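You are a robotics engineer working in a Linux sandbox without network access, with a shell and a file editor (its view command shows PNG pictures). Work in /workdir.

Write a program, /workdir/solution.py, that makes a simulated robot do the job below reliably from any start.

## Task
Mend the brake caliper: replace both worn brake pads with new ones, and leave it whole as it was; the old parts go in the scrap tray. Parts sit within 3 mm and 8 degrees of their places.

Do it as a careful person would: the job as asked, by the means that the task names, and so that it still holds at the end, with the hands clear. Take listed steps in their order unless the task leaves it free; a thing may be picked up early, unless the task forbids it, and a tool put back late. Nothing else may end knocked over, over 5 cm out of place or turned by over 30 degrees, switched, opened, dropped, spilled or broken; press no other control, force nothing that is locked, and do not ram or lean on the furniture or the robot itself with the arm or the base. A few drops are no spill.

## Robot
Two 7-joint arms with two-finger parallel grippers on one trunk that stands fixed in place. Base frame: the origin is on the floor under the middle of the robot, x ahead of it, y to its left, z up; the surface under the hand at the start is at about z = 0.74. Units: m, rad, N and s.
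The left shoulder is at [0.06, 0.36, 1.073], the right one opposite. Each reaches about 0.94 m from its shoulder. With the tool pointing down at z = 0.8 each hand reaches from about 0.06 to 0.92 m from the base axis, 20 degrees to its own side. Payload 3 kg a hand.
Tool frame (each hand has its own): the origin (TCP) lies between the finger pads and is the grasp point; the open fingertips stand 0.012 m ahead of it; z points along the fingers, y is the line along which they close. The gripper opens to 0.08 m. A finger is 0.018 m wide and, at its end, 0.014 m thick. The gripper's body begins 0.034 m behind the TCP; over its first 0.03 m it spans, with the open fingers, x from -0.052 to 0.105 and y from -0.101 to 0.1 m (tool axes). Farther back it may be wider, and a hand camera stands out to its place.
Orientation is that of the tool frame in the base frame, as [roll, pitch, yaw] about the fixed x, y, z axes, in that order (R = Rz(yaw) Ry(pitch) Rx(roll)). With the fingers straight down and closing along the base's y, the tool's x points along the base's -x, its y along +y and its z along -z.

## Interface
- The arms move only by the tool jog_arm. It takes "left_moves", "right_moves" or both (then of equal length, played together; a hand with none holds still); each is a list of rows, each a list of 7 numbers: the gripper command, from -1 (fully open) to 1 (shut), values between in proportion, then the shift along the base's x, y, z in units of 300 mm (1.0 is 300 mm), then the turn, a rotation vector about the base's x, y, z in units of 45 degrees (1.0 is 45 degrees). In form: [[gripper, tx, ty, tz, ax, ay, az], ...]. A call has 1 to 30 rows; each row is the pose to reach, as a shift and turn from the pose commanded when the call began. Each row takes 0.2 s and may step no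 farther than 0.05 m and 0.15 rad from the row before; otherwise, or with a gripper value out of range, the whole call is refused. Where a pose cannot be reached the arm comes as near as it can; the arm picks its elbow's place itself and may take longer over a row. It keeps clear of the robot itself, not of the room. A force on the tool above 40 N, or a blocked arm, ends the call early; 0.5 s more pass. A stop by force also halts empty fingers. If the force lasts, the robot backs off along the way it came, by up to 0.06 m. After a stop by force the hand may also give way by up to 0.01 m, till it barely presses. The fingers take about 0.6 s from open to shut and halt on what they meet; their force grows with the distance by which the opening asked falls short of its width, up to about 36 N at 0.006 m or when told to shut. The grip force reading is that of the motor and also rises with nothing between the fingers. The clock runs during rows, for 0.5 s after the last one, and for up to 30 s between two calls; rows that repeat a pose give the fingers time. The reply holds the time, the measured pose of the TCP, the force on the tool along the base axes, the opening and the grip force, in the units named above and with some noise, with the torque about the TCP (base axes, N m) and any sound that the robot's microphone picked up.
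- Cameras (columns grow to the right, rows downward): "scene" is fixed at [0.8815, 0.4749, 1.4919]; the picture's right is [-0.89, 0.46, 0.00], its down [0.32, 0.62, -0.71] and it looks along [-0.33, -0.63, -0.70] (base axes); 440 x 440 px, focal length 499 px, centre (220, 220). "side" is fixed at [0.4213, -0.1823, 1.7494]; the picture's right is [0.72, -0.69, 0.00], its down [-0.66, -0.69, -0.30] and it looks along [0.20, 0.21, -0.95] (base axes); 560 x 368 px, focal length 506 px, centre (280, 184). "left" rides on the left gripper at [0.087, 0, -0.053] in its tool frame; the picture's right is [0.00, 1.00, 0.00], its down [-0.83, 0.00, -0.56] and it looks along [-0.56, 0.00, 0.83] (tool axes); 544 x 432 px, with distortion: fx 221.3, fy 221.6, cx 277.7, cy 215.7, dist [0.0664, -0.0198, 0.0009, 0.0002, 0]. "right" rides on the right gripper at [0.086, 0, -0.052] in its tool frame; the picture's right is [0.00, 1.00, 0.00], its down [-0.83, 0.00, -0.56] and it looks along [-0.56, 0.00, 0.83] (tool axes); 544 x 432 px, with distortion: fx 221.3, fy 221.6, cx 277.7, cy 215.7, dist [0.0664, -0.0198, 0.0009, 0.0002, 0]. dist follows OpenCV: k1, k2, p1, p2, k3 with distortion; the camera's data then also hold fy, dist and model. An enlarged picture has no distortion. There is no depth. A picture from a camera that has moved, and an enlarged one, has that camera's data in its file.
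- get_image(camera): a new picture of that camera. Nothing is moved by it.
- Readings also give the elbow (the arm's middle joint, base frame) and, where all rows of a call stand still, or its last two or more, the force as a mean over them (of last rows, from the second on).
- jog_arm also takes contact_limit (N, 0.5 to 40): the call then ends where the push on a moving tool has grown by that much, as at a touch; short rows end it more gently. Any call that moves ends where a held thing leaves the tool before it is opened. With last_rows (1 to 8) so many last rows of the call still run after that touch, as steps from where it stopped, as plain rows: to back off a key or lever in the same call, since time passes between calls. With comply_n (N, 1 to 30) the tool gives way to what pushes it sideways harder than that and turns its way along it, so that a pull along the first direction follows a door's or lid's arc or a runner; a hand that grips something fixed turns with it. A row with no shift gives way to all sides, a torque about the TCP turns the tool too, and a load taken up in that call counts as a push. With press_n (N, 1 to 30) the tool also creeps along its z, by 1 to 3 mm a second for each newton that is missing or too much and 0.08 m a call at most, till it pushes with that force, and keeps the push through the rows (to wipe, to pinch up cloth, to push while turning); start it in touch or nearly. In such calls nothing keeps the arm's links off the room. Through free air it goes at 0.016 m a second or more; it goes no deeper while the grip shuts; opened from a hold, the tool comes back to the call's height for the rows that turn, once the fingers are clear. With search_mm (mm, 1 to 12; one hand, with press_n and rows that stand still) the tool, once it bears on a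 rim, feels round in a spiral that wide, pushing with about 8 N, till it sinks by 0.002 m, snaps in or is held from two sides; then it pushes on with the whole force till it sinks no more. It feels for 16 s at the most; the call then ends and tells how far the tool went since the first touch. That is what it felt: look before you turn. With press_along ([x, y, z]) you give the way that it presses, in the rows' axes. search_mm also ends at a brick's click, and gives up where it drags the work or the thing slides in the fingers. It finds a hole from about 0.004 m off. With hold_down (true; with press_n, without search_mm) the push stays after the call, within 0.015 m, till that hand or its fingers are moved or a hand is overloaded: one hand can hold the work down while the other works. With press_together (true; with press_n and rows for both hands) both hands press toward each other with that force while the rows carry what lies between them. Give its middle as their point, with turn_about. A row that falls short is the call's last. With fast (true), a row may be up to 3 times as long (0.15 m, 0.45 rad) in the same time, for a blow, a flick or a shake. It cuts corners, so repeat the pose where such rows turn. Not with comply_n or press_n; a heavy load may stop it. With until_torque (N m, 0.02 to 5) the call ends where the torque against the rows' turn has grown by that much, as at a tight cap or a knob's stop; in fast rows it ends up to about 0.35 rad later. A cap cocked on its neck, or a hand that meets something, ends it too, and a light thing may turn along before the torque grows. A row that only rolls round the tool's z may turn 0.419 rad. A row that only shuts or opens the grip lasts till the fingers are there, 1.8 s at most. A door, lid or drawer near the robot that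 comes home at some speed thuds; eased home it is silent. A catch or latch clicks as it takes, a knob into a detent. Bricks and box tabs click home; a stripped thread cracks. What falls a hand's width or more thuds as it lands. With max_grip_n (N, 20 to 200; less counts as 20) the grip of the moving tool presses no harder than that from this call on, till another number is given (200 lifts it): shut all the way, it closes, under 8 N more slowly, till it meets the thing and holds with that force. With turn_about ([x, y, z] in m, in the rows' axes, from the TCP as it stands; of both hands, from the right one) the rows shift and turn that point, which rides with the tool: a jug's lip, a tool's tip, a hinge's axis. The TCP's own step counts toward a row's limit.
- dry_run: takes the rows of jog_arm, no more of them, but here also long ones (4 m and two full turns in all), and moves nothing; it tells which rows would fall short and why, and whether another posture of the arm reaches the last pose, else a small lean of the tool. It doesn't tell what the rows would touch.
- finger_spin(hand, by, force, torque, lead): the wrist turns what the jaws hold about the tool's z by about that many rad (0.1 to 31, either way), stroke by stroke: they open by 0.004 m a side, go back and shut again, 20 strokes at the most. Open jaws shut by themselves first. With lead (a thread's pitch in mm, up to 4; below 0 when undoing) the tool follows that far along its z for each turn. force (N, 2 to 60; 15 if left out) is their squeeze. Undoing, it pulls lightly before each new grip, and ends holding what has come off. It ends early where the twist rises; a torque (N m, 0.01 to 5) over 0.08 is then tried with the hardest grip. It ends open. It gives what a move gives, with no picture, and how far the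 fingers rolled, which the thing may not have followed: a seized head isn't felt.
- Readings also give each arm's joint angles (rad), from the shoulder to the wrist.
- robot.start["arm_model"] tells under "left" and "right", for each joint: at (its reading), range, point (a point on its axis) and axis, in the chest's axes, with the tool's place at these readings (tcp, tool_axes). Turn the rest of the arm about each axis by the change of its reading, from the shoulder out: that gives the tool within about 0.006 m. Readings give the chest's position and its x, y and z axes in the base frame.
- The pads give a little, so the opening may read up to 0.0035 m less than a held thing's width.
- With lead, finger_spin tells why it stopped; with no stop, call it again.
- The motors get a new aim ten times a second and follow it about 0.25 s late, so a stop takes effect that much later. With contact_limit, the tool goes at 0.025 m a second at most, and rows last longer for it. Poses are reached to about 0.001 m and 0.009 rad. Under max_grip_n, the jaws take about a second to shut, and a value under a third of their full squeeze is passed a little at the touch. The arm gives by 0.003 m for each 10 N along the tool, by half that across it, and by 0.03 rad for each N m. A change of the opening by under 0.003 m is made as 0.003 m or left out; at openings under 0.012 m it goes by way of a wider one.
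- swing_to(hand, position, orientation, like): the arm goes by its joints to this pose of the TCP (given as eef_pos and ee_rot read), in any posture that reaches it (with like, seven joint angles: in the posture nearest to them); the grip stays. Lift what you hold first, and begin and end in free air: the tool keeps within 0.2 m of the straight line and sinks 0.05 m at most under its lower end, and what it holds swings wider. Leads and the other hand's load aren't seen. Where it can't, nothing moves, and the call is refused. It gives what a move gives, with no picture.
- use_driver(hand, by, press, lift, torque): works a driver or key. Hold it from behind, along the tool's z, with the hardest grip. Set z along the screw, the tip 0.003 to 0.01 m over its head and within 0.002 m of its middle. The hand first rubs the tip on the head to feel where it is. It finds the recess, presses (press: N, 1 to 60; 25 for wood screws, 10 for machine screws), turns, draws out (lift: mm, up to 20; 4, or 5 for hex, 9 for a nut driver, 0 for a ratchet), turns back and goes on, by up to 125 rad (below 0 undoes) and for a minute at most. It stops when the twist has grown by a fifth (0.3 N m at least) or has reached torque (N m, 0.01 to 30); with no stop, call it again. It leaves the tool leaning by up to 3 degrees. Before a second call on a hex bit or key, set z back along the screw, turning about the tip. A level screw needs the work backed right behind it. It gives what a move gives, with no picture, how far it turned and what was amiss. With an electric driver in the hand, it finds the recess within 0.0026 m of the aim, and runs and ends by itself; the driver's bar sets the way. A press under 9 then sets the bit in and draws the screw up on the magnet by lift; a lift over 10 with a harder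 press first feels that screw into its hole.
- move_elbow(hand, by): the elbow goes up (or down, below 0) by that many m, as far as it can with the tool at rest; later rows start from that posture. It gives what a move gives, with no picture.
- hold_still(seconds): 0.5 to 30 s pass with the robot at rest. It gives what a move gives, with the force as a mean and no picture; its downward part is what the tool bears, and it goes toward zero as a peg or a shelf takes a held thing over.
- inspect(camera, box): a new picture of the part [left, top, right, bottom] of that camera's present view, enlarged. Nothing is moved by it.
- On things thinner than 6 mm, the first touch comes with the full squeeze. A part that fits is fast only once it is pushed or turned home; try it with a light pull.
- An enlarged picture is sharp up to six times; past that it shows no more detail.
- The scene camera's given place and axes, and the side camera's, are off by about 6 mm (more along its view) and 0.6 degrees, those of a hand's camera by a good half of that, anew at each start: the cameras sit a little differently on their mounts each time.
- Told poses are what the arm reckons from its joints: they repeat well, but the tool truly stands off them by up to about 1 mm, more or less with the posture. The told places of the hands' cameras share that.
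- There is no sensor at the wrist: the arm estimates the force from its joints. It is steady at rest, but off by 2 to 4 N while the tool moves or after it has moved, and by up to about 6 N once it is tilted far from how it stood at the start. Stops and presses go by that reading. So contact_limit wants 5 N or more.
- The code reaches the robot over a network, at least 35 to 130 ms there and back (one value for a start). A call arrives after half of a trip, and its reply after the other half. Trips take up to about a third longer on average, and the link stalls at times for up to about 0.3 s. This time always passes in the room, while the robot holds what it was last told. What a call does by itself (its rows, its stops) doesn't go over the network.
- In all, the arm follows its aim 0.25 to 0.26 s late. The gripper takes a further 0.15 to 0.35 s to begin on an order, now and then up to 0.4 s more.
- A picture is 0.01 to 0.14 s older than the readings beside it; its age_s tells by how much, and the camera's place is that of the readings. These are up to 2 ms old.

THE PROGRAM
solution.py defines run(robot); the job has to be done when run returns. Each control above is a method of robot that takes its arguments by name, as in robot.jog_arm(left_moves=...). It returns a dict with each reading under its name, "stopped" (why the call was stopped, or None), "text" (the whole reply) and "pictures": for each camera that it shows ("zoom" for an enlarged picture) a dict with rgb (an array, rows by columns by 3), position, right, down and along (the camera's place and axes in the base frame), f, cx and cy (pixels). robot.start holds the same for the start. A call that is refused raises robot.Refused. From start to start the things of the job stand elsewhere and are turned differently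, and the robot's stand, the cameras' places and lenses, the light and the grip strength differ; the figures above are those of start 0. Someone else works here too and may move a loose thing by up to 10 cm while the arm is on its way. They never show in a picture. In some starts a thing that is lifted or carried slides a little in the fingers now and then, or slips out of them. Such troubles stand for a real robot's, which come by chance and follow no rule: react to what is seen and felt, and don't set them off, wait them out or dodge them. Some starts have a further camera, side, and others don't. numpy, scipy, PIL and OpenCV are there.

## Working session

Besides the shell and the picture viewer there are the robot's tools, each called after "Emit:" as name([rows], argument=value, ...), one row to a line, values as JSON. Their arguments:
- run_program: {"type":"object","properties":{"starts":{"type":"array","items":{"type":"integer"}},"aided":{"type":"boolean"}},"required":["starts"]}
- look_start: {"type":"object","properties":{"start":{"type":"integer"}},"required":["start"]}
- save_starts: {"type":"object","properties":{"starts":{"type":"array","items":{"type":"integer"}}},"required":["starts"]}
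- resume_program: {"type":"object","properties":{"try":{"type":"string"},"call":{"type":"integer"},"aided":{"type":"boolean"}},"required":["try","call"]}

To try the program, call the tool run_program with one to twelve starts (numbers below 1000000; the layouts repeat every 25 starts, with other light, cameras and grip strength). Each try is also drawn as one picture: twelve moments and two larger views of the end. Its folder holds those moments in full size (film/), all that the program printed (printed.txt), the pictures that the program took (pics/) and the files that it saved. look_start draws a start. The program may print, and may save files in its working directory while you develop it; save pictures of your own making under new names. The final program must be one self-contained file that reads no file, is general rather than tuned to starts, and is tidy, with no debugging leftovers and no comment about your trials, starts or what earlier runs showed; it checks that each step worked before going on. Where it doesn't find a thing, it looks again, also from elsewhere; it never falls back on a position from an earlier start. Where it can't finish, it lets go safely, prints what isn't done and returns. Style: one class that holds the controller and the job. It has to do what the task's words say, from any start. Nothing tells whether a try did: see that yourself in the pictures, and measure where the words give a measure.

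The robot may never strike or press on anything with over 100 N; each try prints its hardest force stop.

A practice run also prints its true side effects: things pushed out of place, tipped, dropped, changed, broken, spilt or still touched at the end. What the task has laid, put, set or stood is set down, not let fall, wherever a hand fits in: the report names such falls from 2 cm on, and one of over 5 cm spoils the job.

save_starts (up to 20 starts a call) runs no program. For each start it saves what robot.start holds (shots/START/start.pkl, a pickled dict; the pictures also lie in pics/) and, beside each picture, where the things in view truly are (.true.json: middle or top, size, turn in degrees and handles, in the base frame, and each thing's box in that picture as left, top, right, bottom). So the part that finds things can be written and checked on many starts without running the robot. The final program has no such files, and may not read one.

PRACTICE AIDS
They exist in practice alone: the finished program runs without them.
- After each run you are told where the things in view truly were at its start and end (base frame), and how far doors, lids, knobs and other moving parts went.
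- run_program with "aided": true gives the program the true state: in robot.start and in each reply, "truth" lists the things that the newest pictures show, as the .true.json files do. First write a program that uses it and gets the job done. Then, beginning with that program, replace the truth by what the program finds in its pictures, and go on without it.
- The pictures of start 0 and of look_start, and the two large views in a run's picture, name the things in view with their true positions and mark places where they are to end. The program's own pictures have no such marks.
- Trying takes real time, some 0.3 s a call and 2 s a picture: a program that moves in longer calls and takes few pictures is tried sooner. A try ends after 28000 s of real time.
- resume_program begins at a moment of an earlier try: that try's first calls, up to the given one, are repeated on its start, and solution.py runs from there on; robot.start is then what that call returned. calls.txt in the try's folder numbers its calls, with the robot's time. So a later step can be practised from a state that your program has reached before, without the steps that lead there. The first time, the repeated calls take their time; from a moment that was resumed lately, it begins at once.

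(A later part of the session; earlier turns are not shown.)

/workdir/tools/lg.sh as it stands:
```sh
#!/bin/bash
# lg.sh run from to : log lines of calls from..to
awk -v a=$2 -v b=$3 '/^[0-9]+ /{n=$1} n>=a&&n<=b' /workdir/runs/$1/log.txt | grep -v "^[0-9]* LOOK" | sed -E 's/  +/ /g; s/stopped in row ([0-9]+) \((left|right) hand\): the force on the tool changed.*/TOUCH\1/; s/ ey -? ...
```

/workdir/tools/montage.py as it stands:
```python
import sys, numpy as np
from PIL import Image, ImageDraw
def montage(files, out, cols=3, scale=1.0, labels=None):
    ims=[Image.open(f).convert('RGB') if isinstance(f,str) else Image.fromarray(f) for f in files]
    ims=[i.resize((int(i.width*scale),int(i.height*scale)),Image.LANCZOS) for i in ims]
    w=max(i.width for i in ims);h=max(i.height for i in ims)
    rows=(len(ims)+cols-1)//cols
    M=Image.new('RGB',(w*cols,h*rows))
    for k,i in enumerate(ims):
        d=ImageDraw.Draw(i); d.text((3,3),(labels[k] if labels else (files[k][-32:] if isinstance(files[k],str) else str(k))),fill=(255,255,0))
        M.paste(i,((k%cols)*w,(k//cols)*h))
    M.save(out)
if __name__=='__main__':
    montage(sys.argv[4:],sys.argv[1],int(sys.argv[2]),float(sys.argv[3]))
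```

Emit:
run_program(starts=[26,31,32,35,33,28], aided=true)

```text
start 26: the program ran to its end; ended at 846 s after 504 calls; force stops 0; side effects: none; picture: runs/033_start26/film.png
truly, at the start (base frame, m): new brake pad middle [0.729, 0.259, 0.776], turned -90.0 degrees; new brake pad middle [0.729, 0.191, 0.776], turned -90.0 degrees; dust cover middle [0.755, -0.01, 0.828], turned -90.0 degrees; scrap tray top [0.745, -0.275, 0.744], turned -90.0 degrees; scrap tray middle [0.745, -0.275, 0.754], turned -90.0 degrees
truly, at the end (base frame, m): new brake pad middle [0.749, -0.01, 0.8], turned -90.0 degrees; new brake pad middle [0.761, -0.01, 0.8], turned 90.0 degrees; pad spring middle [0.57, -0.29, 0.746], turned -90.0 degrees; pad pin middle [0.57, -0.201, 0.745], turned -90.0 degrees; dust cover middle [0.571, -0.38, 0.758], turned -90.0 degrees; worn brake pad middle [0.74, -0.312, 0.746], turned -90.0 degrees; worn brake pad middle [0.743, -0.241, 0.746], turned -90.0 degrees; scrap tray top [0.745, -0.275, 0.744], turned -90.0 degrees; leaflet middle [1.024, 0.036, 0.873], turned -76.0 degrees; scrap tray middle [0.745, -0.275, 0.754], turned -90.0 degrees; blue plug middle [0.559, -0.6, 0.746], turned -180.0 degrees; black plug middle [0.627, -0.585, 0.746], turned -180.0 degrees; yellow plug middle [0.697, -0.595, 0.746], turned -180.0 degrees
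ok 3 worn [96-161] at -125 -165 1 > -123 -186 -41 y0 t0 rr
ok 4 worn [161-224] at -125 -265 0 > -127 -265 -41 y180 t0 rr
ok 5 new [224-386] at -125 121 58 > -118 148 -66 y76 t90 rPPSr | stopped in row 8 (left han
ok 6 new [386-504] at -125 -1 51 > -91 -1 -66 y0 t90 rPSr

start 31: the program ran to its end; ended at 907 s after 405 calls; force stops 0; side effects: none; picture: runs/033_start31/film.png
truly, at the start (base frame, m): new brake pad middle [0.579, 0.259, 0.776], turned -90.0 degrees; new brake pad middle [0.579, 0.191, 0.776], turned -90.0 degrees; dust cover middle [0.605, -0.01, 0.828], turned -90.0 degrees; scrap tray top [0.595, -0.275, 0.744], turned -90.0 degrees; scrap tray middle [0.595, -0.275, 0.754], turned -90.0 degrees; leaflet middle [0.841, -0.075, 0.873], turned -84.0 degrees
truly, at the end (base frame, m): new brake pad middle [0.612, -0.009, 0.8], turned 90.0 degrees; new brake pad middle [0.401, 0.04, 0.744], turned 89.0 degrees; pad spring middle [0.419, -0.291, 0.746], turned -90.0 degrees; pad pin middle [0.42, -0.2, 0.745], turned -90.0 degrees; dust cover middle [0.419, -0.38, 0.758], turned -90.0 degrees; worn brake pad middle [0.589, -0.309, 0.746], turned -90.0 degrees; worn brake pad middle [0.587, -0.24, 0.746], turned -90.0 degrees; scrap tray top [0.595, -0.275, 0.744], turned -90.0 degrees; scrap tray middle [0.595, -0.275, 0.754], turned -90.0 degrees; black plug middle [0.477, -0.585, 0.746], turned -180.0 degrees; blue plug middle [0.409, -0.6, 0.746], turned -180.0 degrees; yellow plug middle [0.547, -0.595, 0.746], turned -180.0 degrees
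ok 3 worn [96-161] at -118 0 56 > -123 1 -42 y0 t0 rr
ok 4 worn [161-224] at -124 0 4 > -124 0 -42 y180 t0 rr
ok 5 new [224-315] at -31 0 57 > -112 -5 -66 y184 t90 rr
FAIL 6 new [315-405]  P |  is nowhere to be seen; there is no room to take

start 32: the program ran to its end; ended at 709 s after 443 calls; force stops 0; side effects: none; picture: runs/033_start32/film.png
truly, at the start (base frame, m): new brake pad middle [0.629, 0.359, 0.776], turned -90.0 degrees; new brake pad middle [0.629, 0.291, 0.776], turned -90.0 degrees; dust cover middle [0.655, 0.09, 0.828], turned -90.0 degrees; scrap tray top [0.645, -0.175, 0.744], turned -90.0 degrees; scrap tray middle [0.645, -0.175, 0.754], turned -90.0 degrees; leaflet middle [0.916, 0.025, 0.873], turned -102.0 degrees
truly, at the end (base frame, m): new brake pad middle [0.648, 0.09, 0.8], turned -90.0 degrees; new brake pad middle [0.661, 0.091, 0.8], turned 90.0 degrees; pad spring middle [0.467, 0.371, 0.746], turned -90.0 degrees; pad pin middle [0.469, 0.278, 0.745], turned -90.0 degrees; dust cover middle [0.468, 0.46, 0.758], turned -90.0 degrees; worn brake pad middle [0.64, -0.211, 0.746], turned -90.0 degrees; worn brake pad middle [0.638, -0.141, 0.746], turned -90.0 degrees; scrap tray top [0.645, -0.175, 0.744], turned -90.0 degrees; black plug middle [0.527, -0.485, 0.746], turned -180.0 degrees; blue plug middle [0.459, -0.5, 0.746], turned -180.0 degrees; scrap tray middle [0.645, -0.175, 0.754], turned -90.0 degrees; yellow plug middle [0.597, -0.495, 0.746], turned -180.0 degrees
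ok 3 worn [96-177] at -90 0 56 > -130 1 -43 y0 t0 rr
ok 4 worn [177-240] at -125 -10 0 > -127 -26 -43 y180 t0 rr
ok 5 new [240-388] at -126 121 56 > -92 133 -66 y92 t90 rPSr | something lies under 
ok 6 new [388-441] at -25 268 13 > -22 267 -27 y-2 t24 rr

start 35: the program ran to its end; ended at 811 s after 485 calls; force stops 0; side effects: none; picture: runs/033_start35/film.png
truly, at the start (base frame, m): new brake pad middle [0.579, 0.309, 0.776], turned -90.0 degrees; new brake pad middle [0.579, 0.241, 0.776], turned -90.0 degrees; dust cover middle [0.605, 0.04, 0.828], turned -90.0 degrees; scrap tray top [0.595, -0.225, 0.744], turned -90.0 degrees; scrap tray middle [0.595, -0.225, 0.754], turned -90.0 degrees; leaflet middle [0.839, -0.014, 0.873], turned -95.0 degrees
truly, at the end (base frame, m): new brake pad middle [0.598, 0.04, 0.8], turned -90.0 degrees; new brake pad middle [0.612, 0.04, 0.8], turned 91.0 degrees; pad spring middle [0.421, 0.321, 0.746], turned -90.0 degrees; pad pin middle [0.421, 0.228, 0.745], turned -90.0 degrees; dust cover middle [0.422, 0.41, 0.758], turned -90.0 degrees; worn brake pad middle [0.591, -0.26, 0.746], turned -89.0 degrees; worn brake pad middle [0.591, -0.191, 0.746], turned -90.0 degrees; scrap tray top [0.595, -0.225, 0.744], turned -90.0 degrees; scrap tray middle [0.595, -0.225, 0.754], turned -90.0 degrees; black plug middle [0.477, -0.535, 0.746], turned -180.0 degrees; blue plug middle [0.409, -0.55, 0.746], turned -180.0 degrees; yellow plug middle [0.547, -0.545, 0.746], turned -180.0 degrees
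ok 3 worn [97-178] at -105 0 58 > -133 2 -41 y0 t0 rr
ok 4 worn [178-240] at -125 -261 1 > -129 -254 -41 y179 t0 rr
ok 5 new [240-366] at -98 0 59 > -104 0 -65 y180 t90 rPSr
ok 6 new [366-483] at -54 269 24 > -76 269 -63 y0 t86 rPSr

start 33: the program ran to its end; ended at 960 s after 513 calls; force stops 0; side effects: none; picture: runs/033_start33/film.png
truly, at the start (base frame, m): new brake pad middle [0.729, 0.309, 0.776], turned -90.0 degrees; new brake pad middle [0.729, 0.241, 0.776], turned -90.0 degrees; dust cover middle [0.755, 0.04, 0.828], turned -90.0 degrees; scrap tray top [0.745, -0.225, 0.744], turned -90.0 degrees; scrap tray middle [0.745, -0.225, 0.754], turned -90.0 degrees; black plug middle [0.627, -0.535, 0.746], turned -180.0 degrees; yellow plug middle [0.697, -0.545, 0.746], turned -180.0 degrees; blue plug middle [0.559, -0.55, 0.746], turned -180.0 degrees
truly, at the end (base frame, m): new brake pad middle [0.749, 0.04, 0.8], turned -90.0 degrees; new brake pad middle [0.761, 0.04, 0.8], turned 90.0 degrees; pad spring middle [0.569, 0.32, 0.746], turned -90.0 degrees; pad pin middle [0.569, 0.227, 0.745], turned -90.0 degrees; dust cover middle [0.568, 0.41, 0.758], turned -90.0 degrees; worn brake pad middle [0.746, -0.262, 0.746], turned -91.0 degrees; worn brake pad middle [0.747, -0.192, 0.746], turned 90.0 degrees; scrap tray top [0.746, -0.226, 0.744], turned -90.0 degrees; blue plug middle [0.559, -0.55, 0.746], turned -180.0 degrees; black plug middle [0.627, -0.535, 0.746], turned -180.0 degrees; scrap tray middle [0.746, -0.226, 0.754], turned -90.0 degrees; yellow plug middle [0.697, -0.545, 0.746], turned -180.0 degrees
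ok 3 worn [96-175] at -128 -250 78 > -105 -250 -68 y0 t90 rP
ok 4 worn [175-234] at -127 -135 0 > -101 -150 -68 y180 t90 rP
ok 5 new [234-357]  rPSr | stopped in row 4 (left han
ok 6 new [357-511] at -127 268 -16 > -141 221 -66 y-1 t90 rPPSr | stopped in row 3 (left han; something lies under

start 28: the program ran to its end; ended at 505 s after 295 calls; force stops 0; side effects: new pad is still touched; picture: runs/033_start28/film.png
truly, at the start (base frame, m): new brake pad middle [0.579, 0.209, 0.776], turned -90.0 degrees; new brake pad middle [0.579, 0.141, 0.776], turned -90.0 degrees; dust cover middle [0.605, -0.06, 0.828], turned -90.0 degrees; scrap tray top [0.595, -0.325, 0.744], turned -90.0 degrees; scrap tray middle [0.595, -0.325, 0.754], turned -90.0 degrees
truly, at the end (base frame, m): new brake pad middle [0.579, 0.209, 0.776], turned -90.0 degrees; new brake pad middle [0.479, 0.088, 0.871], turned -91.0 degrees; pad spring middle [0.418, -0.34, 0.746], turned -90.0 degrees; pad pin middle [0.42, -0.249, 0.745], turned -90.0 degrees; dust cover middle [0.42, -0.43, 0.758], turned -90.0 degrees; worn brake pad middle [0.597, -0.36, 0.746], turned -90.0 degrees; worn brake pad middle [0.577, -0.324, 0.746], turned 90.0 degrees; scrap tray top [0.595, -0.325, 0.744], turned -90.0 degrees; scrap tray middle [0.595, -0.325, 0.754], turned -90.0 degrees; black plug middle [0.477, -0.635, 0.746], turned -180.0 degrees; blue plug middle [0.409, -0.65, 0.746], turned -180.0 degrees; yellow plug middle [0.547, -0.645, 0.746], turned -180.0 degrees; leaflet middle [0.909, -0.002, 0.873], turned -92.0 degrees
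ok 3 worn [96-161] at -28 -1 56 > 9 -1 -9 y180 t0 rP
ok 4 worn [161-188] at -106 -264 0 > -27 -265 -64 y180 t90 r
FAILstopped in row 4 (left hand):  5 new [188-295] at -80 200 56 > -80 199 -64 y1 t87 rPS | stopped in row 13 (left ha; stopped in row 2 (left han
    _assert_stacked_square(a)
    ~~~~~~~~~~~~~~~~~~~~~~^^^
    raise LinAlgError('%d-dimensional array given. Array must be '
            'at least two-dimensional' % a.ndim)
numpy.linalg.LinAlgError: 0-dimensional array given. Array must be at least two-dimensional
```

```bash
cd /workdir; for s in 26 33 28; do grep -B2 "PRINT.*stopped in row" runs/033_start$s/log.txt | grep -v "^--" | sed -E 's/  +/ /g; s/attempt\///' | cut -c1-230 | head -9; echo; done; grep -A12 Traceback runs/033_start28/log.txt | grep -E "job.py|drops" ; tail -30 runs/033_start28/log.txt | grep "job.py"; tools/lg.sh 033_start31 236 405 150 | grep -E "PRINT| T new|grasp [lr]|dry|best_within NEW_PAD 0.[5-9]" | sed 's/attempt\///; s/ F \[[^]]*\]//' | head -24
```

```text
289 tow/travel l t 434.1 [635.9 138.8 854.3 0.2 0. 75. ] F [ 1.7 -1.8 -2.5] w 43.5 g 34 ey 0.28 
290 tow/travel l t 436.3 [578.7 72.7 854.8 0. -0.5 25.1] F [ 0.5 -1.1 0.1] w 0.0 g 26 ey 0.27 heard: thud | stopped in row 8 (left hand): the held thing left the tool; the commanded pose is now the measured one
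PRINT far new pad: stopped in row 8 (left hand): the held thing left the tool; the commanded pose is now the measured one

258 fit_pad/slide_in/line_up/travel l t 452.6 [629.6 140.9 896.2 0. 0.3 -90.3] F [-1.3 1.4 0.8] w 19.5 g 36 ey 0.32 
259 fit_pad/slide_in/line_up/travel l t 454.1 [629.4 109.8 895.8 -0.3 0.3 -62.8] F [0.8 1.1 0.1] w 0.0 g 28 ey 0.30 heard: thud | stopped in row 4 (left hand): the held thing left the tool; the commanded pose is now the measured o
PRINT far new pad: stopped in row 4 (left hand): the held thing left the tool; the commanded pose is now the measured one
375 withdraw/shift l t 675.8 [730.5 308. 861.8 0.2 2.7 0.1] F [-0.9 -0.4 -1.6] w 19.5 g 36 ey 0.36 
376 fit_pad/slide_in/line_up/travel l t 677.1 [629.1 308.1 861.9 0.1 2.6 0.1] F [ 1.3 -2.6 0.4] w 0.0 g 28 ey 0.36 stopped in row 3 (left hand): the held thing left the tool; the commanded pose is now the measured one
PRINT near new pad: stopped in row 3 (left hand): the held thing left the tool; the commanded pose is now the measured one

279 set_aside/travel l t 491.8 [405. -9.6 873.4 -0.1 48. 0.5] F [ 0.2 0.2 -0.4] w 43.4 g 30 ey 0.35 
280 set_aside/travel l t 495.6 [467.9 128.4 864.6 1.9 -35.3 -2. ] F [-0.7 -2.5 0.1] w 43.4 g 29 ey 0.42 the left forearm leant on something, up to 136 N | hardest press of base, trunk or arm so far: 47 N | stopped in row 13 (left 
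PRINT far new pad: stopped in row 13 (left hand): the arm was blocked (forearm on something outside); the commanded pose is now the measured one
281 recover/withdraw/shift l t 496.4 [468.4 128.4 866. 1.9 -35.3 -1.9] F [-0.6 -1.7 0.4] w 43.4 g 30 ey 0.41 the left forearm leant on something, up to 30 N | hardest press of base, trunk or arm so far: 47 N | stopped in row 2 (le
PRINT far new pad: stopped in row 2 (left hand): the arm was blocked; the commanded pose is now the measured one
282 recover/withdraw/shift l t 497.4 [469.1 128.1 876.5 1.8 -35.3 -1.8] F [-0.7 -1.3 -0.6] w 43.4 g 30 ey 0.41 the left forearm leant on something, up to 10 N | hardest press of base, trunk or arm so far: 47 N
284 set_aside/travel l t 498.3 [486.1 129.6 876.8 1.8 -37. -2.1] F [-1. -1.8 0.9] w 43.4 g 30 ey 0.41 the left forearm leant on something, up to 24 N | hardest press of base, trunk or arm so far: 47 N | stopped in row 2 (left hand
PRINT far new pad: stopped in row 2 (left hand): the arm was blocked; the commanded pose is now the measured one
285 recover/withdraw/shift l t 499.1 [486.1 129.6 876.8 1.8 -37. -2.1] F [-0.8 -1.7 0.9] w 43.4 g 30 ey 0.41 the left forearm leant on something, up to 14 N | hardest press of base, trunk or arm so far: 47 N

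  File "/workdir/dev/drops.py", line 54, in tweak
  File "/workdir/job.py", line 1153, in work
  File "/workdir/job.py", line 1142, in repair
  File "/workdir/job.py", line 1153, in work
  File "/workdir/job.py", line 1142, in repair
  File "/workdir/job.py", line 1118, in carry
  File "/workdir/job.py", line 1104, in attempt
  File "/workdir/job.py", line 940, in set_aside
256 grasp l t 387.6 [577.3 189.7 801.4 -0. -2.7 180. ] w 37.6 g 0 
257 grasp l t 388.7 [577.5 190. 801.6 -0. -2.7 180. ] w 19.6 g 37 
258 grasp l t 389.7 [577.5 190.1 801.6 -0. -2.7 180. ] w 19.6 g 38 
PRINT far new pad: left the tool (emulated)
 T new brake pad (0.492, -0.015, 0.744) 94.0 90
295 grasp l t 573.6 [ 577.3 257.7 800.8 0. -2.4 -179.9] w 38.0 g 0 
296 grasp l t 574.9 [ 577.3 257.8 800.9 0. -2.3 -179.9] w 19.6 g 37 
297 grasp l t 575.9 [ 577.3 257.8 800.9 0. -2.4 -179.9] w 19.6 g 37 
 T new brake pad (0.612, -0.01, 0.862) 90.0 1
 T new brake pad (0.612, -0.009, 0.8) 90.0 2
 fit v39 best_within NEW_PAD 0.64 [613.6 -9.2 810.2 0. 2. 180. ] d [ 0.3 -0.7 0.4 0. 2.4 -0. ]
PRINT near new pad: the near new pad is nowhere to be seen
 fit v55 best_within NEW_PAD 0.73 [ 500.6 -14. 742.6 -170.1 -89.5 -5.7] d [-0.5 2.2 -1.4 0.3 0.6 0.7]
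 fit v55 best_within NEW_PAD 0.74 [500.9 -14.1 742.1 -86.8 -88.3 -88.5] d [-0.8 2.4 -2.1 -1.3 1.3 1.1]
366 grasp l t 751.8 [490.5 -14.6 752.5 -0. -0.4 0.3] w 59.6 g 0 
367 grasp l t 753.5 [490.5 -15.1 752.5 -0. -0.4 -0.1] w 43.0 g 37 
368 grasp l t 754.5 [490.5 -15.1 752.5 -0. -0.4 -0.1] w 43.0 g 37 
 T new brake pad (0.401, 0.04, 0.744) 89.0 90
PRINT near new pad: there is no room to take the near new pad
PRINT near new pad: there is no room to take the near new pad
PRINT near new pad: there is no room to take the near new pad
PRINT near new pad: there is no room to take the near new pad
PRINT near new pad: there is no room to take the near new pad
PRINT near new pad: there is no room to take the near new pad
```

```bash
cd /workdir; ls runs/033_start28/film runs/033_start28/pics | head -40; python3 - <<'EOF'
import sys; sys.path[:0]=['/workdir/tools']
import glob, cv2, numpy as np
from montage import montage
fs=sorted(glob.glob('/workdir/runs/033_start28/film/*'))[-1:]+sorted(glob.glob('/workdir/shots/3/pics/*_side.png'))+sorted(glob.glob('/workdir/shots/3/pics/*_left.png'))+sorted(glob.glob('/workdir/shots/3/pics/*_scene.png'))
print(fs)
montage([cv2.imread(f)[...,::-1].copy() for f in fs],'/tmp/a.png',2,1.0,[f[-22:] for f in fs])
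EOF
```

```text
runs/033_start28/film:
00_0s.png
01_24s.png
02_41s.png
03_64s.png
04_80s.png
05_102s.png
06_122s.png
07_186s.png
08_244s.png
09_329s.png
10_405s.png
11_505s.png

runs/033_start28/pics:
000_left.json
000_left.png
000_right.json
000_right.png
000_scene.json
000_scene.png
000_side.json
000_side.png
001_zoom.json
001_zoom.png
002_zoom.json
002_zoom.png
008_zoom.json
008_zoom.png
011_zoom.json
011_zoom.png
013_zoom.json
013_zoom.png
015_zoom.json
015_zoom.png
017_zoom.json
017_zoom.png
020_zoom.json
020_zoom.png
024_zoom.json
['/workdir/runs/033_start28/film/11_505s.png', '/workdir/shots/3/pics/000_side.png', '/workdir/shots/3/pics/000_left.png', '/workdir/shots/3/pics/000_scene.png']
```

View /tmp/a.png

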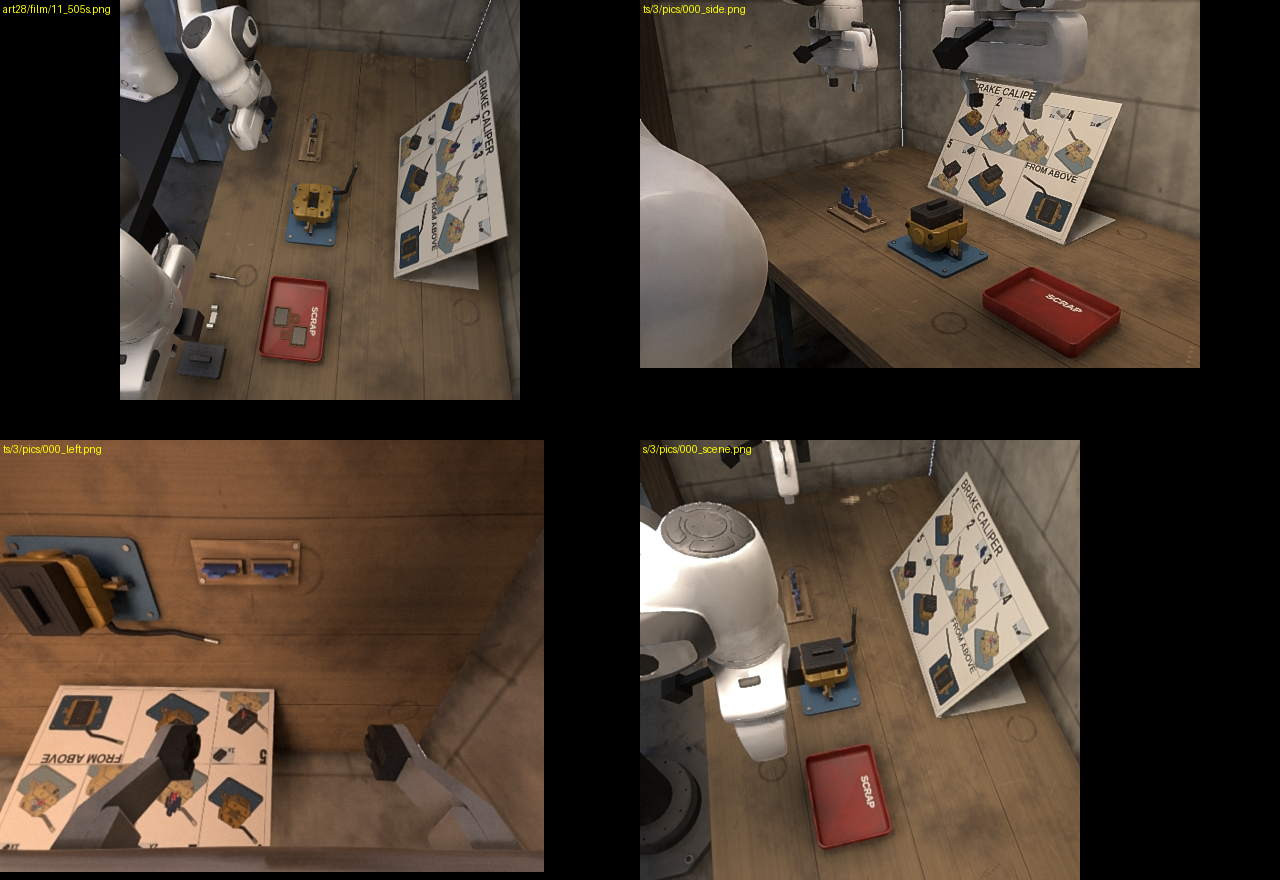

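```bash
cd /workdir; ls; wc -l job.py; sed -n 1,420p job.py
```

```text
__pycache__
dev
job.py
pics
runs
shots
solution.py
src
start0
tools
1162 job.py
"""Replace both worn pads of a brake caliper and put the old ones in the scrap tray.

Lengths are in mm and angles in degrees; a pose is a 4 x 4 matrix. Things are picked out by their
colour and then measured by fitting edge models to the pictures of the hand cameras. The caliper's
frame lies in the middle of its top face, with x along the pad pin, from head to tip.
"""
from contextlib import suppress
from types import SimpleNamespace

import cv2
import numpy as np
from numpy.linalg import inv, norm
from scipy.spatial import ConvexHull
from scipy.spatial.transform import Rotation


# ---------------------------------------------------------------------------------------- poses

def poses(rows):
    """Poses from rows of x, y, z and turns about the fixed x, y, z axes."""
    rows = np.asarray(rows, float)
    result = np.tile(np.eye(4), (len(rows), 1, 1))
    result[:, :3, :3] = Rotation.from_euler('xyz', rows[:, 3:], degrees=True).as_matrix()
    result[:, :3, 3] = rows[:, :3]
    return result


def pose(x=0, y=0, z=0, rx=0, ry=0, rz=0):
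    return poses([[x, y, z, rx, ry, rz]])[0]


def apply(frame, points):
    return np.asarray(points, float) @ frame[:3, :3].T + frame[:3, 3]


def heading(frame):
    """Turn of a frame about the vertical, read from its y axis."""
    return np.degrees(np.arctan2(-frame[0, 1], frame[1, 1]))


def roll(frame):
    """Turn of a frame about its own y axis, away from upright."""
    return np.degrees(np.arctan2(-frame[2, 0], frame[2, 2]))


def difference(target, start):
    """Shift and rotation vector, along the base axes, that take start to target."""
    turn = Rotation.from_matrix(target[:3, :3] @ start[:3, :3].T).as_rotvec(degrees=True)
    return target[:3, 3] - start[:3, 3], turn


def displaced(start, shift, turn):
    result = np.eye(4)
    result[:3, :3] = Rotation.from_rotvec(turn, degrees=True).as_matrix() @ start[:3, :3]
    result[:3, 3] = start[:3, 3] + shift
    return result


def raised(frame, height):
    return pose(z=height) @ frame


def at_level(frame, level):
    return raised(frame, level - frame[2, 3])


def camera_pose(picture):
    axes = np.stack([picture['right'], picture['down'], picture['along']], 1)
    return displaced(np.eye(4), np.asarray(picture['position']) * 1000,
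                     Rotation.from_matrix(axes).as_rotvec(degrees=True))


# --------------------------------------------------------------------------------------- shapes

def prism(outline, axis, low, high):
    return np.concatenate([np.insert(np.asarray(outline, float), axis, end, 1) for end in (low, high)])


def box(xs, ys, zs):
    return np.array([(x, y, z) for x in xs for y in ys for z in zs], float)


def polygon(radius, sides, centre=(0, 0), phase=0):
    angles = np.radians(phase) + 2 * np.pi * np.arange(sides) / sides
    return np.stack([np.cos(angles), np.sin(angles)], 1) * radius + centre


def mirrored(half):
    return np.concatenate([half, np.multiply(half, (-1, 1))])


def rounded(half_x, half_y, radius, steps=3):
    """Rectangle with each corner cut in so many steps."""
    corner = polygon(radius, 4 * steps, (half_x - radius, half_y - radius))[:steps + 1]
    return mirrored(np.concatenate([corner, corner * (1, -1)]))


def slab(half_x, half_y, radius, bottom, top, edge):
    """Rounded block whose top edge is rounded too."""
    levels = [(0, bottom), (0, top - edge), (0.3 * edge, top - 0.3 * edge), (edge, top)]
    return np.concatenate([np.insert(rounded(half_x - inset, half_y - inset, radius - inset), 2, z, 1)
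                           for inset, z in levels])


def shape(sharp=(), smooth=(), bulk=(), lines=()):
    """Edge model of convex solids, each given by its corners.

    Sharp solids show their outline and their creases, smooth ones their outline alone, and bulk
    only hides what lies behind it. Lines are edges that show from everywhere.
    """
    hulls = [ConvexHull(corners) for corners in (*sharp, *smooth, *bulk)]
    planes = [np.unique(hull.equations.round(5), axis=0) for hull in hulls]
    edges = [(*np.asarray(ends, float), np.zeros(3), np.zeros(3), False) for ends in lines]
    for number, hull in enumerate(hulls[:len(sharp) + len(smooth)]):
        for face, corner in np.argwhere(hull.neighbors > np.arange(len(hull.neighbors))[:, None]):
            one, other = hull.equations[[face, hull.neighbors[face, corner]], :3]
            if one @ other < 0.9995:
                ends = hull.points[np.delete(hull.simplices[face], corner)]
                edges.append((*ends, one, other, number < len(sharp) and one @ other < 0.8))
    samples = []
    for start, end, one, other, crease in edges:
        length = norm(end - start)
        count = int(3 * np.sqrt(length))
        samples += [(*start + (end - start) * (k + 0.5) / count, *(end - start) / length,
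                     *one, *other, crease) for k in range(count)]
    table = np.reshape(samples, (-1, 13))
    touching = sum((table[:, :3] @ faces[:, :3].T + faces[:, 3]).max(1) < 0.02 for faces in planes)
    table = table[np.broadcast_to(touching, len(table)) < 2]
    return SimpleNamespace(points=table[:, :3], directions=table[:, 3:6], planes=planes,
                           normals=table[:, 6:12].reshape(-1, 2, 3), creases=table[:, 12] > 0)


def pad_shape(face, *bulk):
    """Origin in the backing plate, level with the caliper's top when seated; the lining faces +x."""
    plate = prism(mirrored([(21.95, -2), (21.95, -35.2), (19.5, -37.7)]), 0, -1.77, 1.77)
    tab = prism(mirrored([(6, 19), (9.95, 15), (9.95, -2.2)]), 0, -1.77, 1.77)
    hole = prism(polygon(4.37, 12, (0, 9.2)), 0, -1.83, 1.83)
    lining = prism([(1.8, -33), (face, -34), (face, -7.7), (1.8, -6.7)], 1, -17.6, 17.6)
    return shape(sharp=[plate, tab, hole, lining], bulk=bulk)


def touches(body, placed, points, margin):
    local = apply(inv(placed), points)
    return any((local @ faces[:, :3].T + faces[:, 3]).max(1).min() < margin for faces in body.planes)


def finger_edges(width):
    edges = [[(8.96, 9.31, -4), (8.96, 9.31, 7)], [(8.96, 14.25, -4), (8.96, 14.16, 7)],
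             [(7, 8.17, -5.43), (-7, 8.17, -5.43)], [(6.71, 1.5, 11.49), (6.71, 12, 11.49)],
             [(-8.54, 1.5, -5.43), (-8.54, 7, -5.43)]]
    return shape(lines=[np.add(edge, (0, width / 2, 0)) * (1, side, 1) for edge in edges for side in SIDES])


def gripper_bulk(width):
    tip = box((-9, 9), (0, 15), (-6, 12.2))
    root = prism([(7.5, -5), (17, -5), (28, -22), (28, -36), (16, -36)], 0, -10, 10)
    fingers = [(solid + (0, width / 2, 0)) * (1, side, 1) for solid in (tip, root) for side in SIDES]
    return shape(bulk=[*fingers, box((-30, 19), (-105, 105), (-90, -33))])


SIDES = (-1, 1)
CALIPER = shape(
    sharp=[*(prism(polygon(4.17, 6, (48 * i, 72.9 * j), 30), 2, -62.55, -58.5) for i in SIDES for j in SIDES),
           *(prism(polygon(5.8, 6, (32 * i, -9.95)), 0, -47.4, -44) for i in SIDES),
           *(prism(mirrored([(5.07, -0.1), (6.6, -4.7), (6.6, -13)]), 1, 20.4 * i, 22.65 * i) for i in SIDES),
           *(prism(mirrored([(3.5, 16.2), (6.53, 13.2), (6.53, 0.05)]), 0, 17 * i, 24 * i) for i in SIDES),
           prism(polygon(4.3, 12, (0, 9)), 0, -24.1, -24.05)],
    smooth=[slab(59.9, 84.75, 10, -68.4, -62.6, 0.25)],
    bulk=[*(prism(mirrored([(46, 12.2 * i), (46, 35 * i), (37.5, 43.5 * i)])[:, ::-1], 2, -30, -0.1) for i in SIDES),
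          *(box((-12.2, 12.2), (22.7 * i, 45.6 * i), (-30, -0.2)) for i in SIDES),
          prism(rounded(43.6, 46.1, 8.4, 1), 2, -50, -22), box((-8, 14), (-64, 64), (-62.5, -24)),
          box((24, 38), (-45, -32), (-1, 18)), box((-47, 47), (-17, 17), (-42, -8)),
          box((-43, 43), (-37, 37), (-54, -22))])
COVER = shape(smooth=[prism(rounded(41.9, 30.96, 4, 1), 2, 0, 21), slab(41.65, 30.83, 3.75, 21.05, 24.2, 0.85),
                      slab(21.3, 6.2, 1.5, 24.2, 35.3, 0.7)])
PIN = shape(sharp=[prism(polygon(5.95, 12), 0, -12.4, 0)],
            smooth=[np.concatenate([prism(polygon(2.52, 12), 0, -0.1, 46.6), prism(polygon(0.96, 12), 0, 49, 50)])])
SPRING = shape(
    sharp=[prism(np.multiply([(12.1, 1.9), (14, 9.9), (17, 13), (23.1, 13), (26.1, 9.9), (26.1, 1.9)], (i, 1)),
                 0, -6.55, 6.55) for i in SIDES],
    smooth=[box((-6.55, 6.55), (-26, 26), (0, 2))])
WORN_PAD, NEW_PAD = pad_shape(3.9), pad_shape(7.34)
RACKED_PAD = pad_shape(7.34, box((-8, 14), (-27, 27), (-46, -20)))
TRAY = shape(sharp=[prism(rounded(65, 85, 10), 2, 0, 28)])


# --------------------------------------------------------------------------------------- vision

def project(view, points):
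    """Pixels of points given in the camera's frame."""
    return points[..., :2] / np.maximum(points[..., 2:], 1) * view.focal + view.centre


def hidden(body, placed, points, eye, margin):
    """Which of the points the body hides from the eye."""
    points, eye = apply(inv(placed), points), apply(inv(placed), eye)
    result = np.zeros(len(points), bool)
    for faces in body.planes:
        slope = (eye - points) @ faces[:, :3].T + 1e-12
        cut = (margin - points @ faces[:, :3].T - faces[:, 3]) / slope
        result |= np.where(slope < 0, cut, 0).max(1).clip(0) < np.where(slope > 0, cut, 1).min(1).clip(None, 1)
    return result


def visible_edges(view, body, placed, others):
    """Points and directions, in the body's frame, of the edges that show in the view."""
    eye = view.eye[:3, 3]
    rays = apply(inv(placed), eye) - body.points
    rays /= norm(rays, axis=1, keepdims=True)
    facing = np.einsum('nkj,nj->nk', body.normals, rays)
    shown = (facing.prod(1) <= 0) | (body.creases & (facing.min(1) > 0.15))
    shown &= np.abs((body.directions * rays).sum(1)) < 0.995
    pixels = project(view, apply(inv(view.eye) @ placed, body.points))
    shown &= ((pixels > 5) & (pixels < np.subtract(view.rgb.shape[1::-1], 6))).all(1)
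    for other, where, margin in [(body, placed, -0.03), *((*other, 0.3) for other in others)]:
        shown[shown] = ~hidden(other, where, apply(placed, body.points[shown]), eye, margin)
    return body.points[shown], body.directions[shown]


def edge_pixels(view, points, directions, seen):
    """Pixels and unit tangents of edge samples whose frame has the pose `seen` in the camera."""
    pixels = project(view, apply(seen, points))
    tangents = project(view, apply(seen, points + 0.1 * directions)) - pixels
    return pixels, tangents / (norm(tangents, axis=1, keepdims=True) + 1e-9)


def edge_map(view, blur):
    """Edge strength and direction (as a doubled angle), spread over about `blur` pixels."""
    blur = max(round(blur), 0.5)
    if blur not in view.maps:
        gx, gy = cv2.Sobel(view.soft, -1, 1, 0) / 8, cv2.Sobel(view.soft, -1, 0, 1) / 8
        doubled = np.dstack([(gx * gx - gy * gy).sum(2), 2 * (gx * gy).sum(2)])
        doubled = cv2.GaussianBlur(doubled, (0, 0), 1.0)
        doubled /= norm(doubled, axis=2, keepdims=True) + 0.06
        view.maps[blur] = np.pad(cv2.GaussianBlur(doubled, (0, 0), blur), ((1, 1), (1, 1), (0, 0)))
    return view.maps[blur]


def edge_scores(view, body, others, typical, trials, blur):
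    """How well (up to 1) the body's edges lie on those of the picture, for poses near a typical one."""
    points, directions = visible_edges(view, body, typical, others)
    stride = len(points) // 200 + 1
    points, directions = points[::stride], directions[::stride]
    seen = inv(view.eye) @ typical
    _, tangents = edge_pixels(view, points, directions, seen)
    doubled = 2 * np.arctan2(tangents[:, 0], -tangents[:, 1])
    field = edge_map(view, blur * view.focal / max(seen[2, 3], 50))
    trials = (inv(view.eye) @ trials).astype(np.float32)
    placed = (trials[:, :3, :3] @ points.T.astype(np.float32) + trials[:, :3, 3:]).transpose(0, 2, 1)
    pixels = np.rint(project(view, placed) + 1).astype(int)
    found = field[pixels[..., 1].clip(0, len(field) - 1), pixels[..., 0].clip(0, field.shape[1] - 1)]
    return (found[..., 0] @ np.cos(doubled) + found[..., 1] @ np.sin(doubled)) / (len(points) + 10)


def nearest_edges(view, points, directions, seen, radius):
    """For each edge sample the picture's edge within about `radius` mm: pixel, normal per mm, weight."""
    pixels, tangents = edge_pixels(view, points, directions, seen)
    normals = tangents[:, ::-1] * (-1, 1)
    scale = view.focal / np.median(apply(seen, points)[:, 2])
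    reach = int(np.ceil(max(2, radius * scale))) + 1
    across, along = np.arange(-reach - 1, reach + 2), np.arange(-3, 4)
    grid = (pixels[:, None, None] + across[:, None, None] * normals[:, None, None]
            + along[:, None] * tangents[:, None, None])
    strips = cv2.remap(view.soft, grid.reshape(len(points), -1, 2).astype(np.float32), None,
                       cv2.INTER_LINEAR, borderMode=cv2.BORDER_REPLICATE)
    profile = strips.reshape(len(points), len(across), len(along), 3).mean(2)
    slope = norm(profile[:, 2:] - profile[:, :-2], axis=2) / 2
    before, here, after, across = slope[:, :-2], slope[:, 1:-1], slope[:, 2:], across[2:-2]
    merit = ((here >= after) & (here > before)) * np.sqrt(here) * np.exp(-0.5 * (across / (0.6 * reach)) ** 2)
    best = np.arange(len(points)), merit.argmax(1)
    fraction = 0.5 * (before - after)[best] / np.minimum((before - 2 * here + after)[best], -1e-6)
    weights = np.clip((here[best] - 0.08) / 0.4, 0, 1) * (merit[best] > 0)
    return pixels + (across[best[1]] + fraction.clip(-1, 1))[:, None] * normals, normals / scale, weights


def refine(sights, place, start, sigma):
    """Robust least squares that lays model edges on picture edges.

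    A sight is a view with edge points and directions; place(x) gives each sight's pose in its
    camera. The parameters x are expected within about sigma of zero.
    """
    x, prior = np.array(start, float), 1 / np.maximum(sigma, 1e-3) ** 2
    used = [k for k, (_, points, _) in enumerate(sights) if len(points)]
    for radius in (1.0, 0.7, 0.5, 0.4) if used else ():
        matches = [nearest_edges(*sights[k], place(x)[k], radius) for k in used]

        def misfit(values):
            seen = place(values)
            return np.concatenate([((project(sights[k][0], apply(seen[k], sights[k][1])) - pixels) * normals).sum(1)
                                   for k, (pixels, normals, _) in zip(used, matches)])

        errors, step = misfit(x), np.zeros(len(x))
        slopes = np.stack([(misfit(x + nudge) - errors) / 1e-3 for nudge in 1e-3 * np.eye(len(x))], 1)
        strengths = np.concatenate([weights for _, _, weights in matches]) / 0.4 ** 2
        for _ in range(6):
            weighted = slopes.T * strengths / (1 + ((errors + slopes @ step) / (0.4 * radius)) ** 2) ** 2
            step = np.linalg.solve(weighted @ slopes + np.diag(prior), -weighted @ errors - prior * x)
        x += step
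    return x


def fit(looks, guess, pivot, spread):
    """Pose that best explains the looks (view, body, things in the way), and its score.

    It is sought within +-spread of the guess: three shifts along and three turns about the axes
    of the pivot frame.
    """
    spread, local = np.array(spread, float), inv(pivot) @ guess
    size = norm(apply(local, looks[0][1].points), axis=1).mean()
    unit = np.repeat([1, np.degrees(1 / size)], 3)
    random = np.random.default_rng(0)

    def placed(rows):
        return pivot @ poses(rows) @ local

    def rate(rows, typical, blur):
        scores = np.mean([edge_scores(*look, placed([typical])[0], placed(rows), blur) for look in looks], 0)
        return scores * (1 - 0.02 * ((rows / np.maximum(spread, 1e-3)) ** 2).sum(1))

    volume = np.prod(np.maximum(spread / unit, 1))
    count = int(np.clip(min(6 * volume, 600 * volume ** 0.43), 300, 400000))
    trials = random.uniform(-1, 1, (count, 6)) * spread
    scores = np.concatenate([rate(batch, np.zeros(6), 1.2) for batch in np.array_split(trials, count // 20000 + 1)])
    ranked, results = trials[np.argsort(-scores)[:5000]], []
    while len(ranked) and len(results) < 6 + count // 25000:
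        best = ranked[0]
        ranked = ranked[norm((ranked - best) / unit, axis=1) > 3]
        for blur in (1.0, 0.6, 0.35, 0.2):
            trials = best + random.normal(size=(400, 6)) * np.minimum(1.2 * blur * unit, spread / 2)
            trials = np.vstack([best, trials.clip(-spread, spread)])
            scores = rate(trials, best, blur)
            best = trials[scores.argmax()]
        results.append((scores.max(), best))
    best = max(results, key=lambda result: result[0])[1]
    sights = [(view, *visible_edges(view, body, placed([best])[0], others)) for view, body, others in looks]
    best = refine(sights, lambda x: [inv(look[0].eye) @ placed([x])[0] for look in looks], best, spread / 2)
    return placed([best])[0], rate(best[None], best, 0)[0]


def make_view(picture, arm, width):
    """An enlarged picture with the arm's best knowledge of where its camera and fingers were."""
    told = camera_pose(picture)
    return SimpleNamespace(
        rgb=picture['rgb'], soft=cv2.GaussianBlur(np.sqrt(picture['rgb'].astype(np.float32) + 4), (0, 0), 0.7),
        maps={}, focal=picture['f'], centre=np.array([picture['cx'], picture['cy']]) - 0.5,
        told=told, eye=told @ arm.camera_error, tool=told @ inv(arm.mount), width=width)


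def sampled(view, image, points):
    """Values of an image at those of the points that lie in the view."""
    pixels = np.rint(project(view, apply(inv(view.eye), points))).astype(int)
    columns, rows = pixels[((pixels >= 0) & (pixels < image.shape[1::-1])).all(1)].T
    return image[rows, columns]


def tints(view, bench):
    """Blueness and redness of each pixel, taken against those of the bench in front of the robot."""
    logs = np.log(cv2.GaussianBlur(view.rgb, (0, 0), 0.8) + 4.0)
    logs -= np.median(sampled(view, logs, box(range(480, 680, 10), range(-600, 600, 10), (bench,))), 0)
    return np.dstack([logs[..., 2] - logs[..., 0], logs[..., 0] - logs[..., 1]])


def patches(view, tint, colours, grid, areas):
    """Middles of the patches of these colours on a level grid of 1 mm, if their area is within limits."""
    likeness = np.max([np.exp(-(norm(tint - hue, axis=2) / (0.12 + 0.2 * norm(hue))) ** 2) for hue in colours], 0)
    pixels = project(view, apply(inv(view.eye), grid)).astype(np.float32)
    plan, found = cv2.blur(cv2.remap(likeness, pixels, None, cv2.INTER_LINEAR), (3, 3)), []
    for least in (0.55, 0.25):
        for outline in cv2.findContours(np.uint8(plan > least), cv2.RETR_EXTERNAL, cv2.CHAIN_APPROX_SIMPLE)[0]:
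            (column, row), sides, _ = cv2.minAreaRect(outline)
            spot = grid[0, 0] + (column, row, 0)
            if areas[0] < np.prod(sides) < areas[1] and all(norm(spot - other) > 8 for other in found):
                found.append(spot)
    return found


def right_side_up(view, placed):
    """Whether a new pad shows grey where this pose turns its lining to the camera, and blue where it does not."""
    red, _, blue = sampled(view, view.rgb, apply(placed, box((1.8,), range(-9, 10), range(-26, -14)))).sum(0)
    return (blue < 1.3 * red) == (apply(inv(placed), view.eye[:3, 3])[0] > 0)


def gripper_in(view):
    return gripper_bulk(view.width), view.tool


def calibrate(finger_views, caliper_views, guess, bodies):
    """True pose of a hand camera within its told pose, and the caliper's pose as that arm sees it."""
    first = finger_views[0]
    looks = [(view, finger_edges(view.width), []) for view in finger_views]
    apparent, finger_score = fit(looks, first.tool, first.tool, (9, 9, 12, 0, 0, 0))
    shift = (inv(first.told) @ first.tool @ inv(apparent) @ first.eye)[:3, 3]
    for view in finger_views + caliper_views:
        view.eye = view.told @ pose(*shift)
    sights = [(view, *visible_edges(view, body, view.tool, [])) for view, body, _ in looks]

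    def blockers(view, body, where):
        return [gripper_in(view), *((other, where @ seat) for other, seat in bodies if other is not body)]

    looks = [(view, CALIPER, blockers(view, CALIPER, guess)) for view in caliper_views]
    rough, caliper_score = fit(looks, guess, guess, (9, 9, 9, 0, 0, 3))
    seats = [(view, body, seat) for view in caliper_views for body, seat in bodies if body is CALIPER or body is COVER]
    sights += [(view, *visible_edges(view, body, rough @ seat, blockers(view, body, rough)))
               for view, body, seat in seats]

    def place(x):
        error, caliper = pose(*x[:6]), rough @ pose(*x[6:9], rz=x[9])
        return ([inv(view.told @ error) @ view.tool for view in finger_views]
                + [inv(view.told @ error) @ caliper @ seat for view, _, seat in seats])

    x = refine(sights, place, np.r_[shift, np.zeros(7)], np.array([4, 4, 4, 0.25, 0.25, 0.25, 3, 3, 3, 1]))
    return pose(*x[:6]), rough @ pose(*x[6:9], rz=x[9]), min(finger_score, caliper_score)


# --------------------------------------------------------------------------------------- things

DOWN = pose(ry=180)             # the tool with its fingers down, closing along y
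UP = np.array([0.0, 0.0, 1.0])
AHEAD = (650, 0)                # where the search for the caliper begins
BENCH_BELOW = 70                # the bench lies so far under the caliper's top
```

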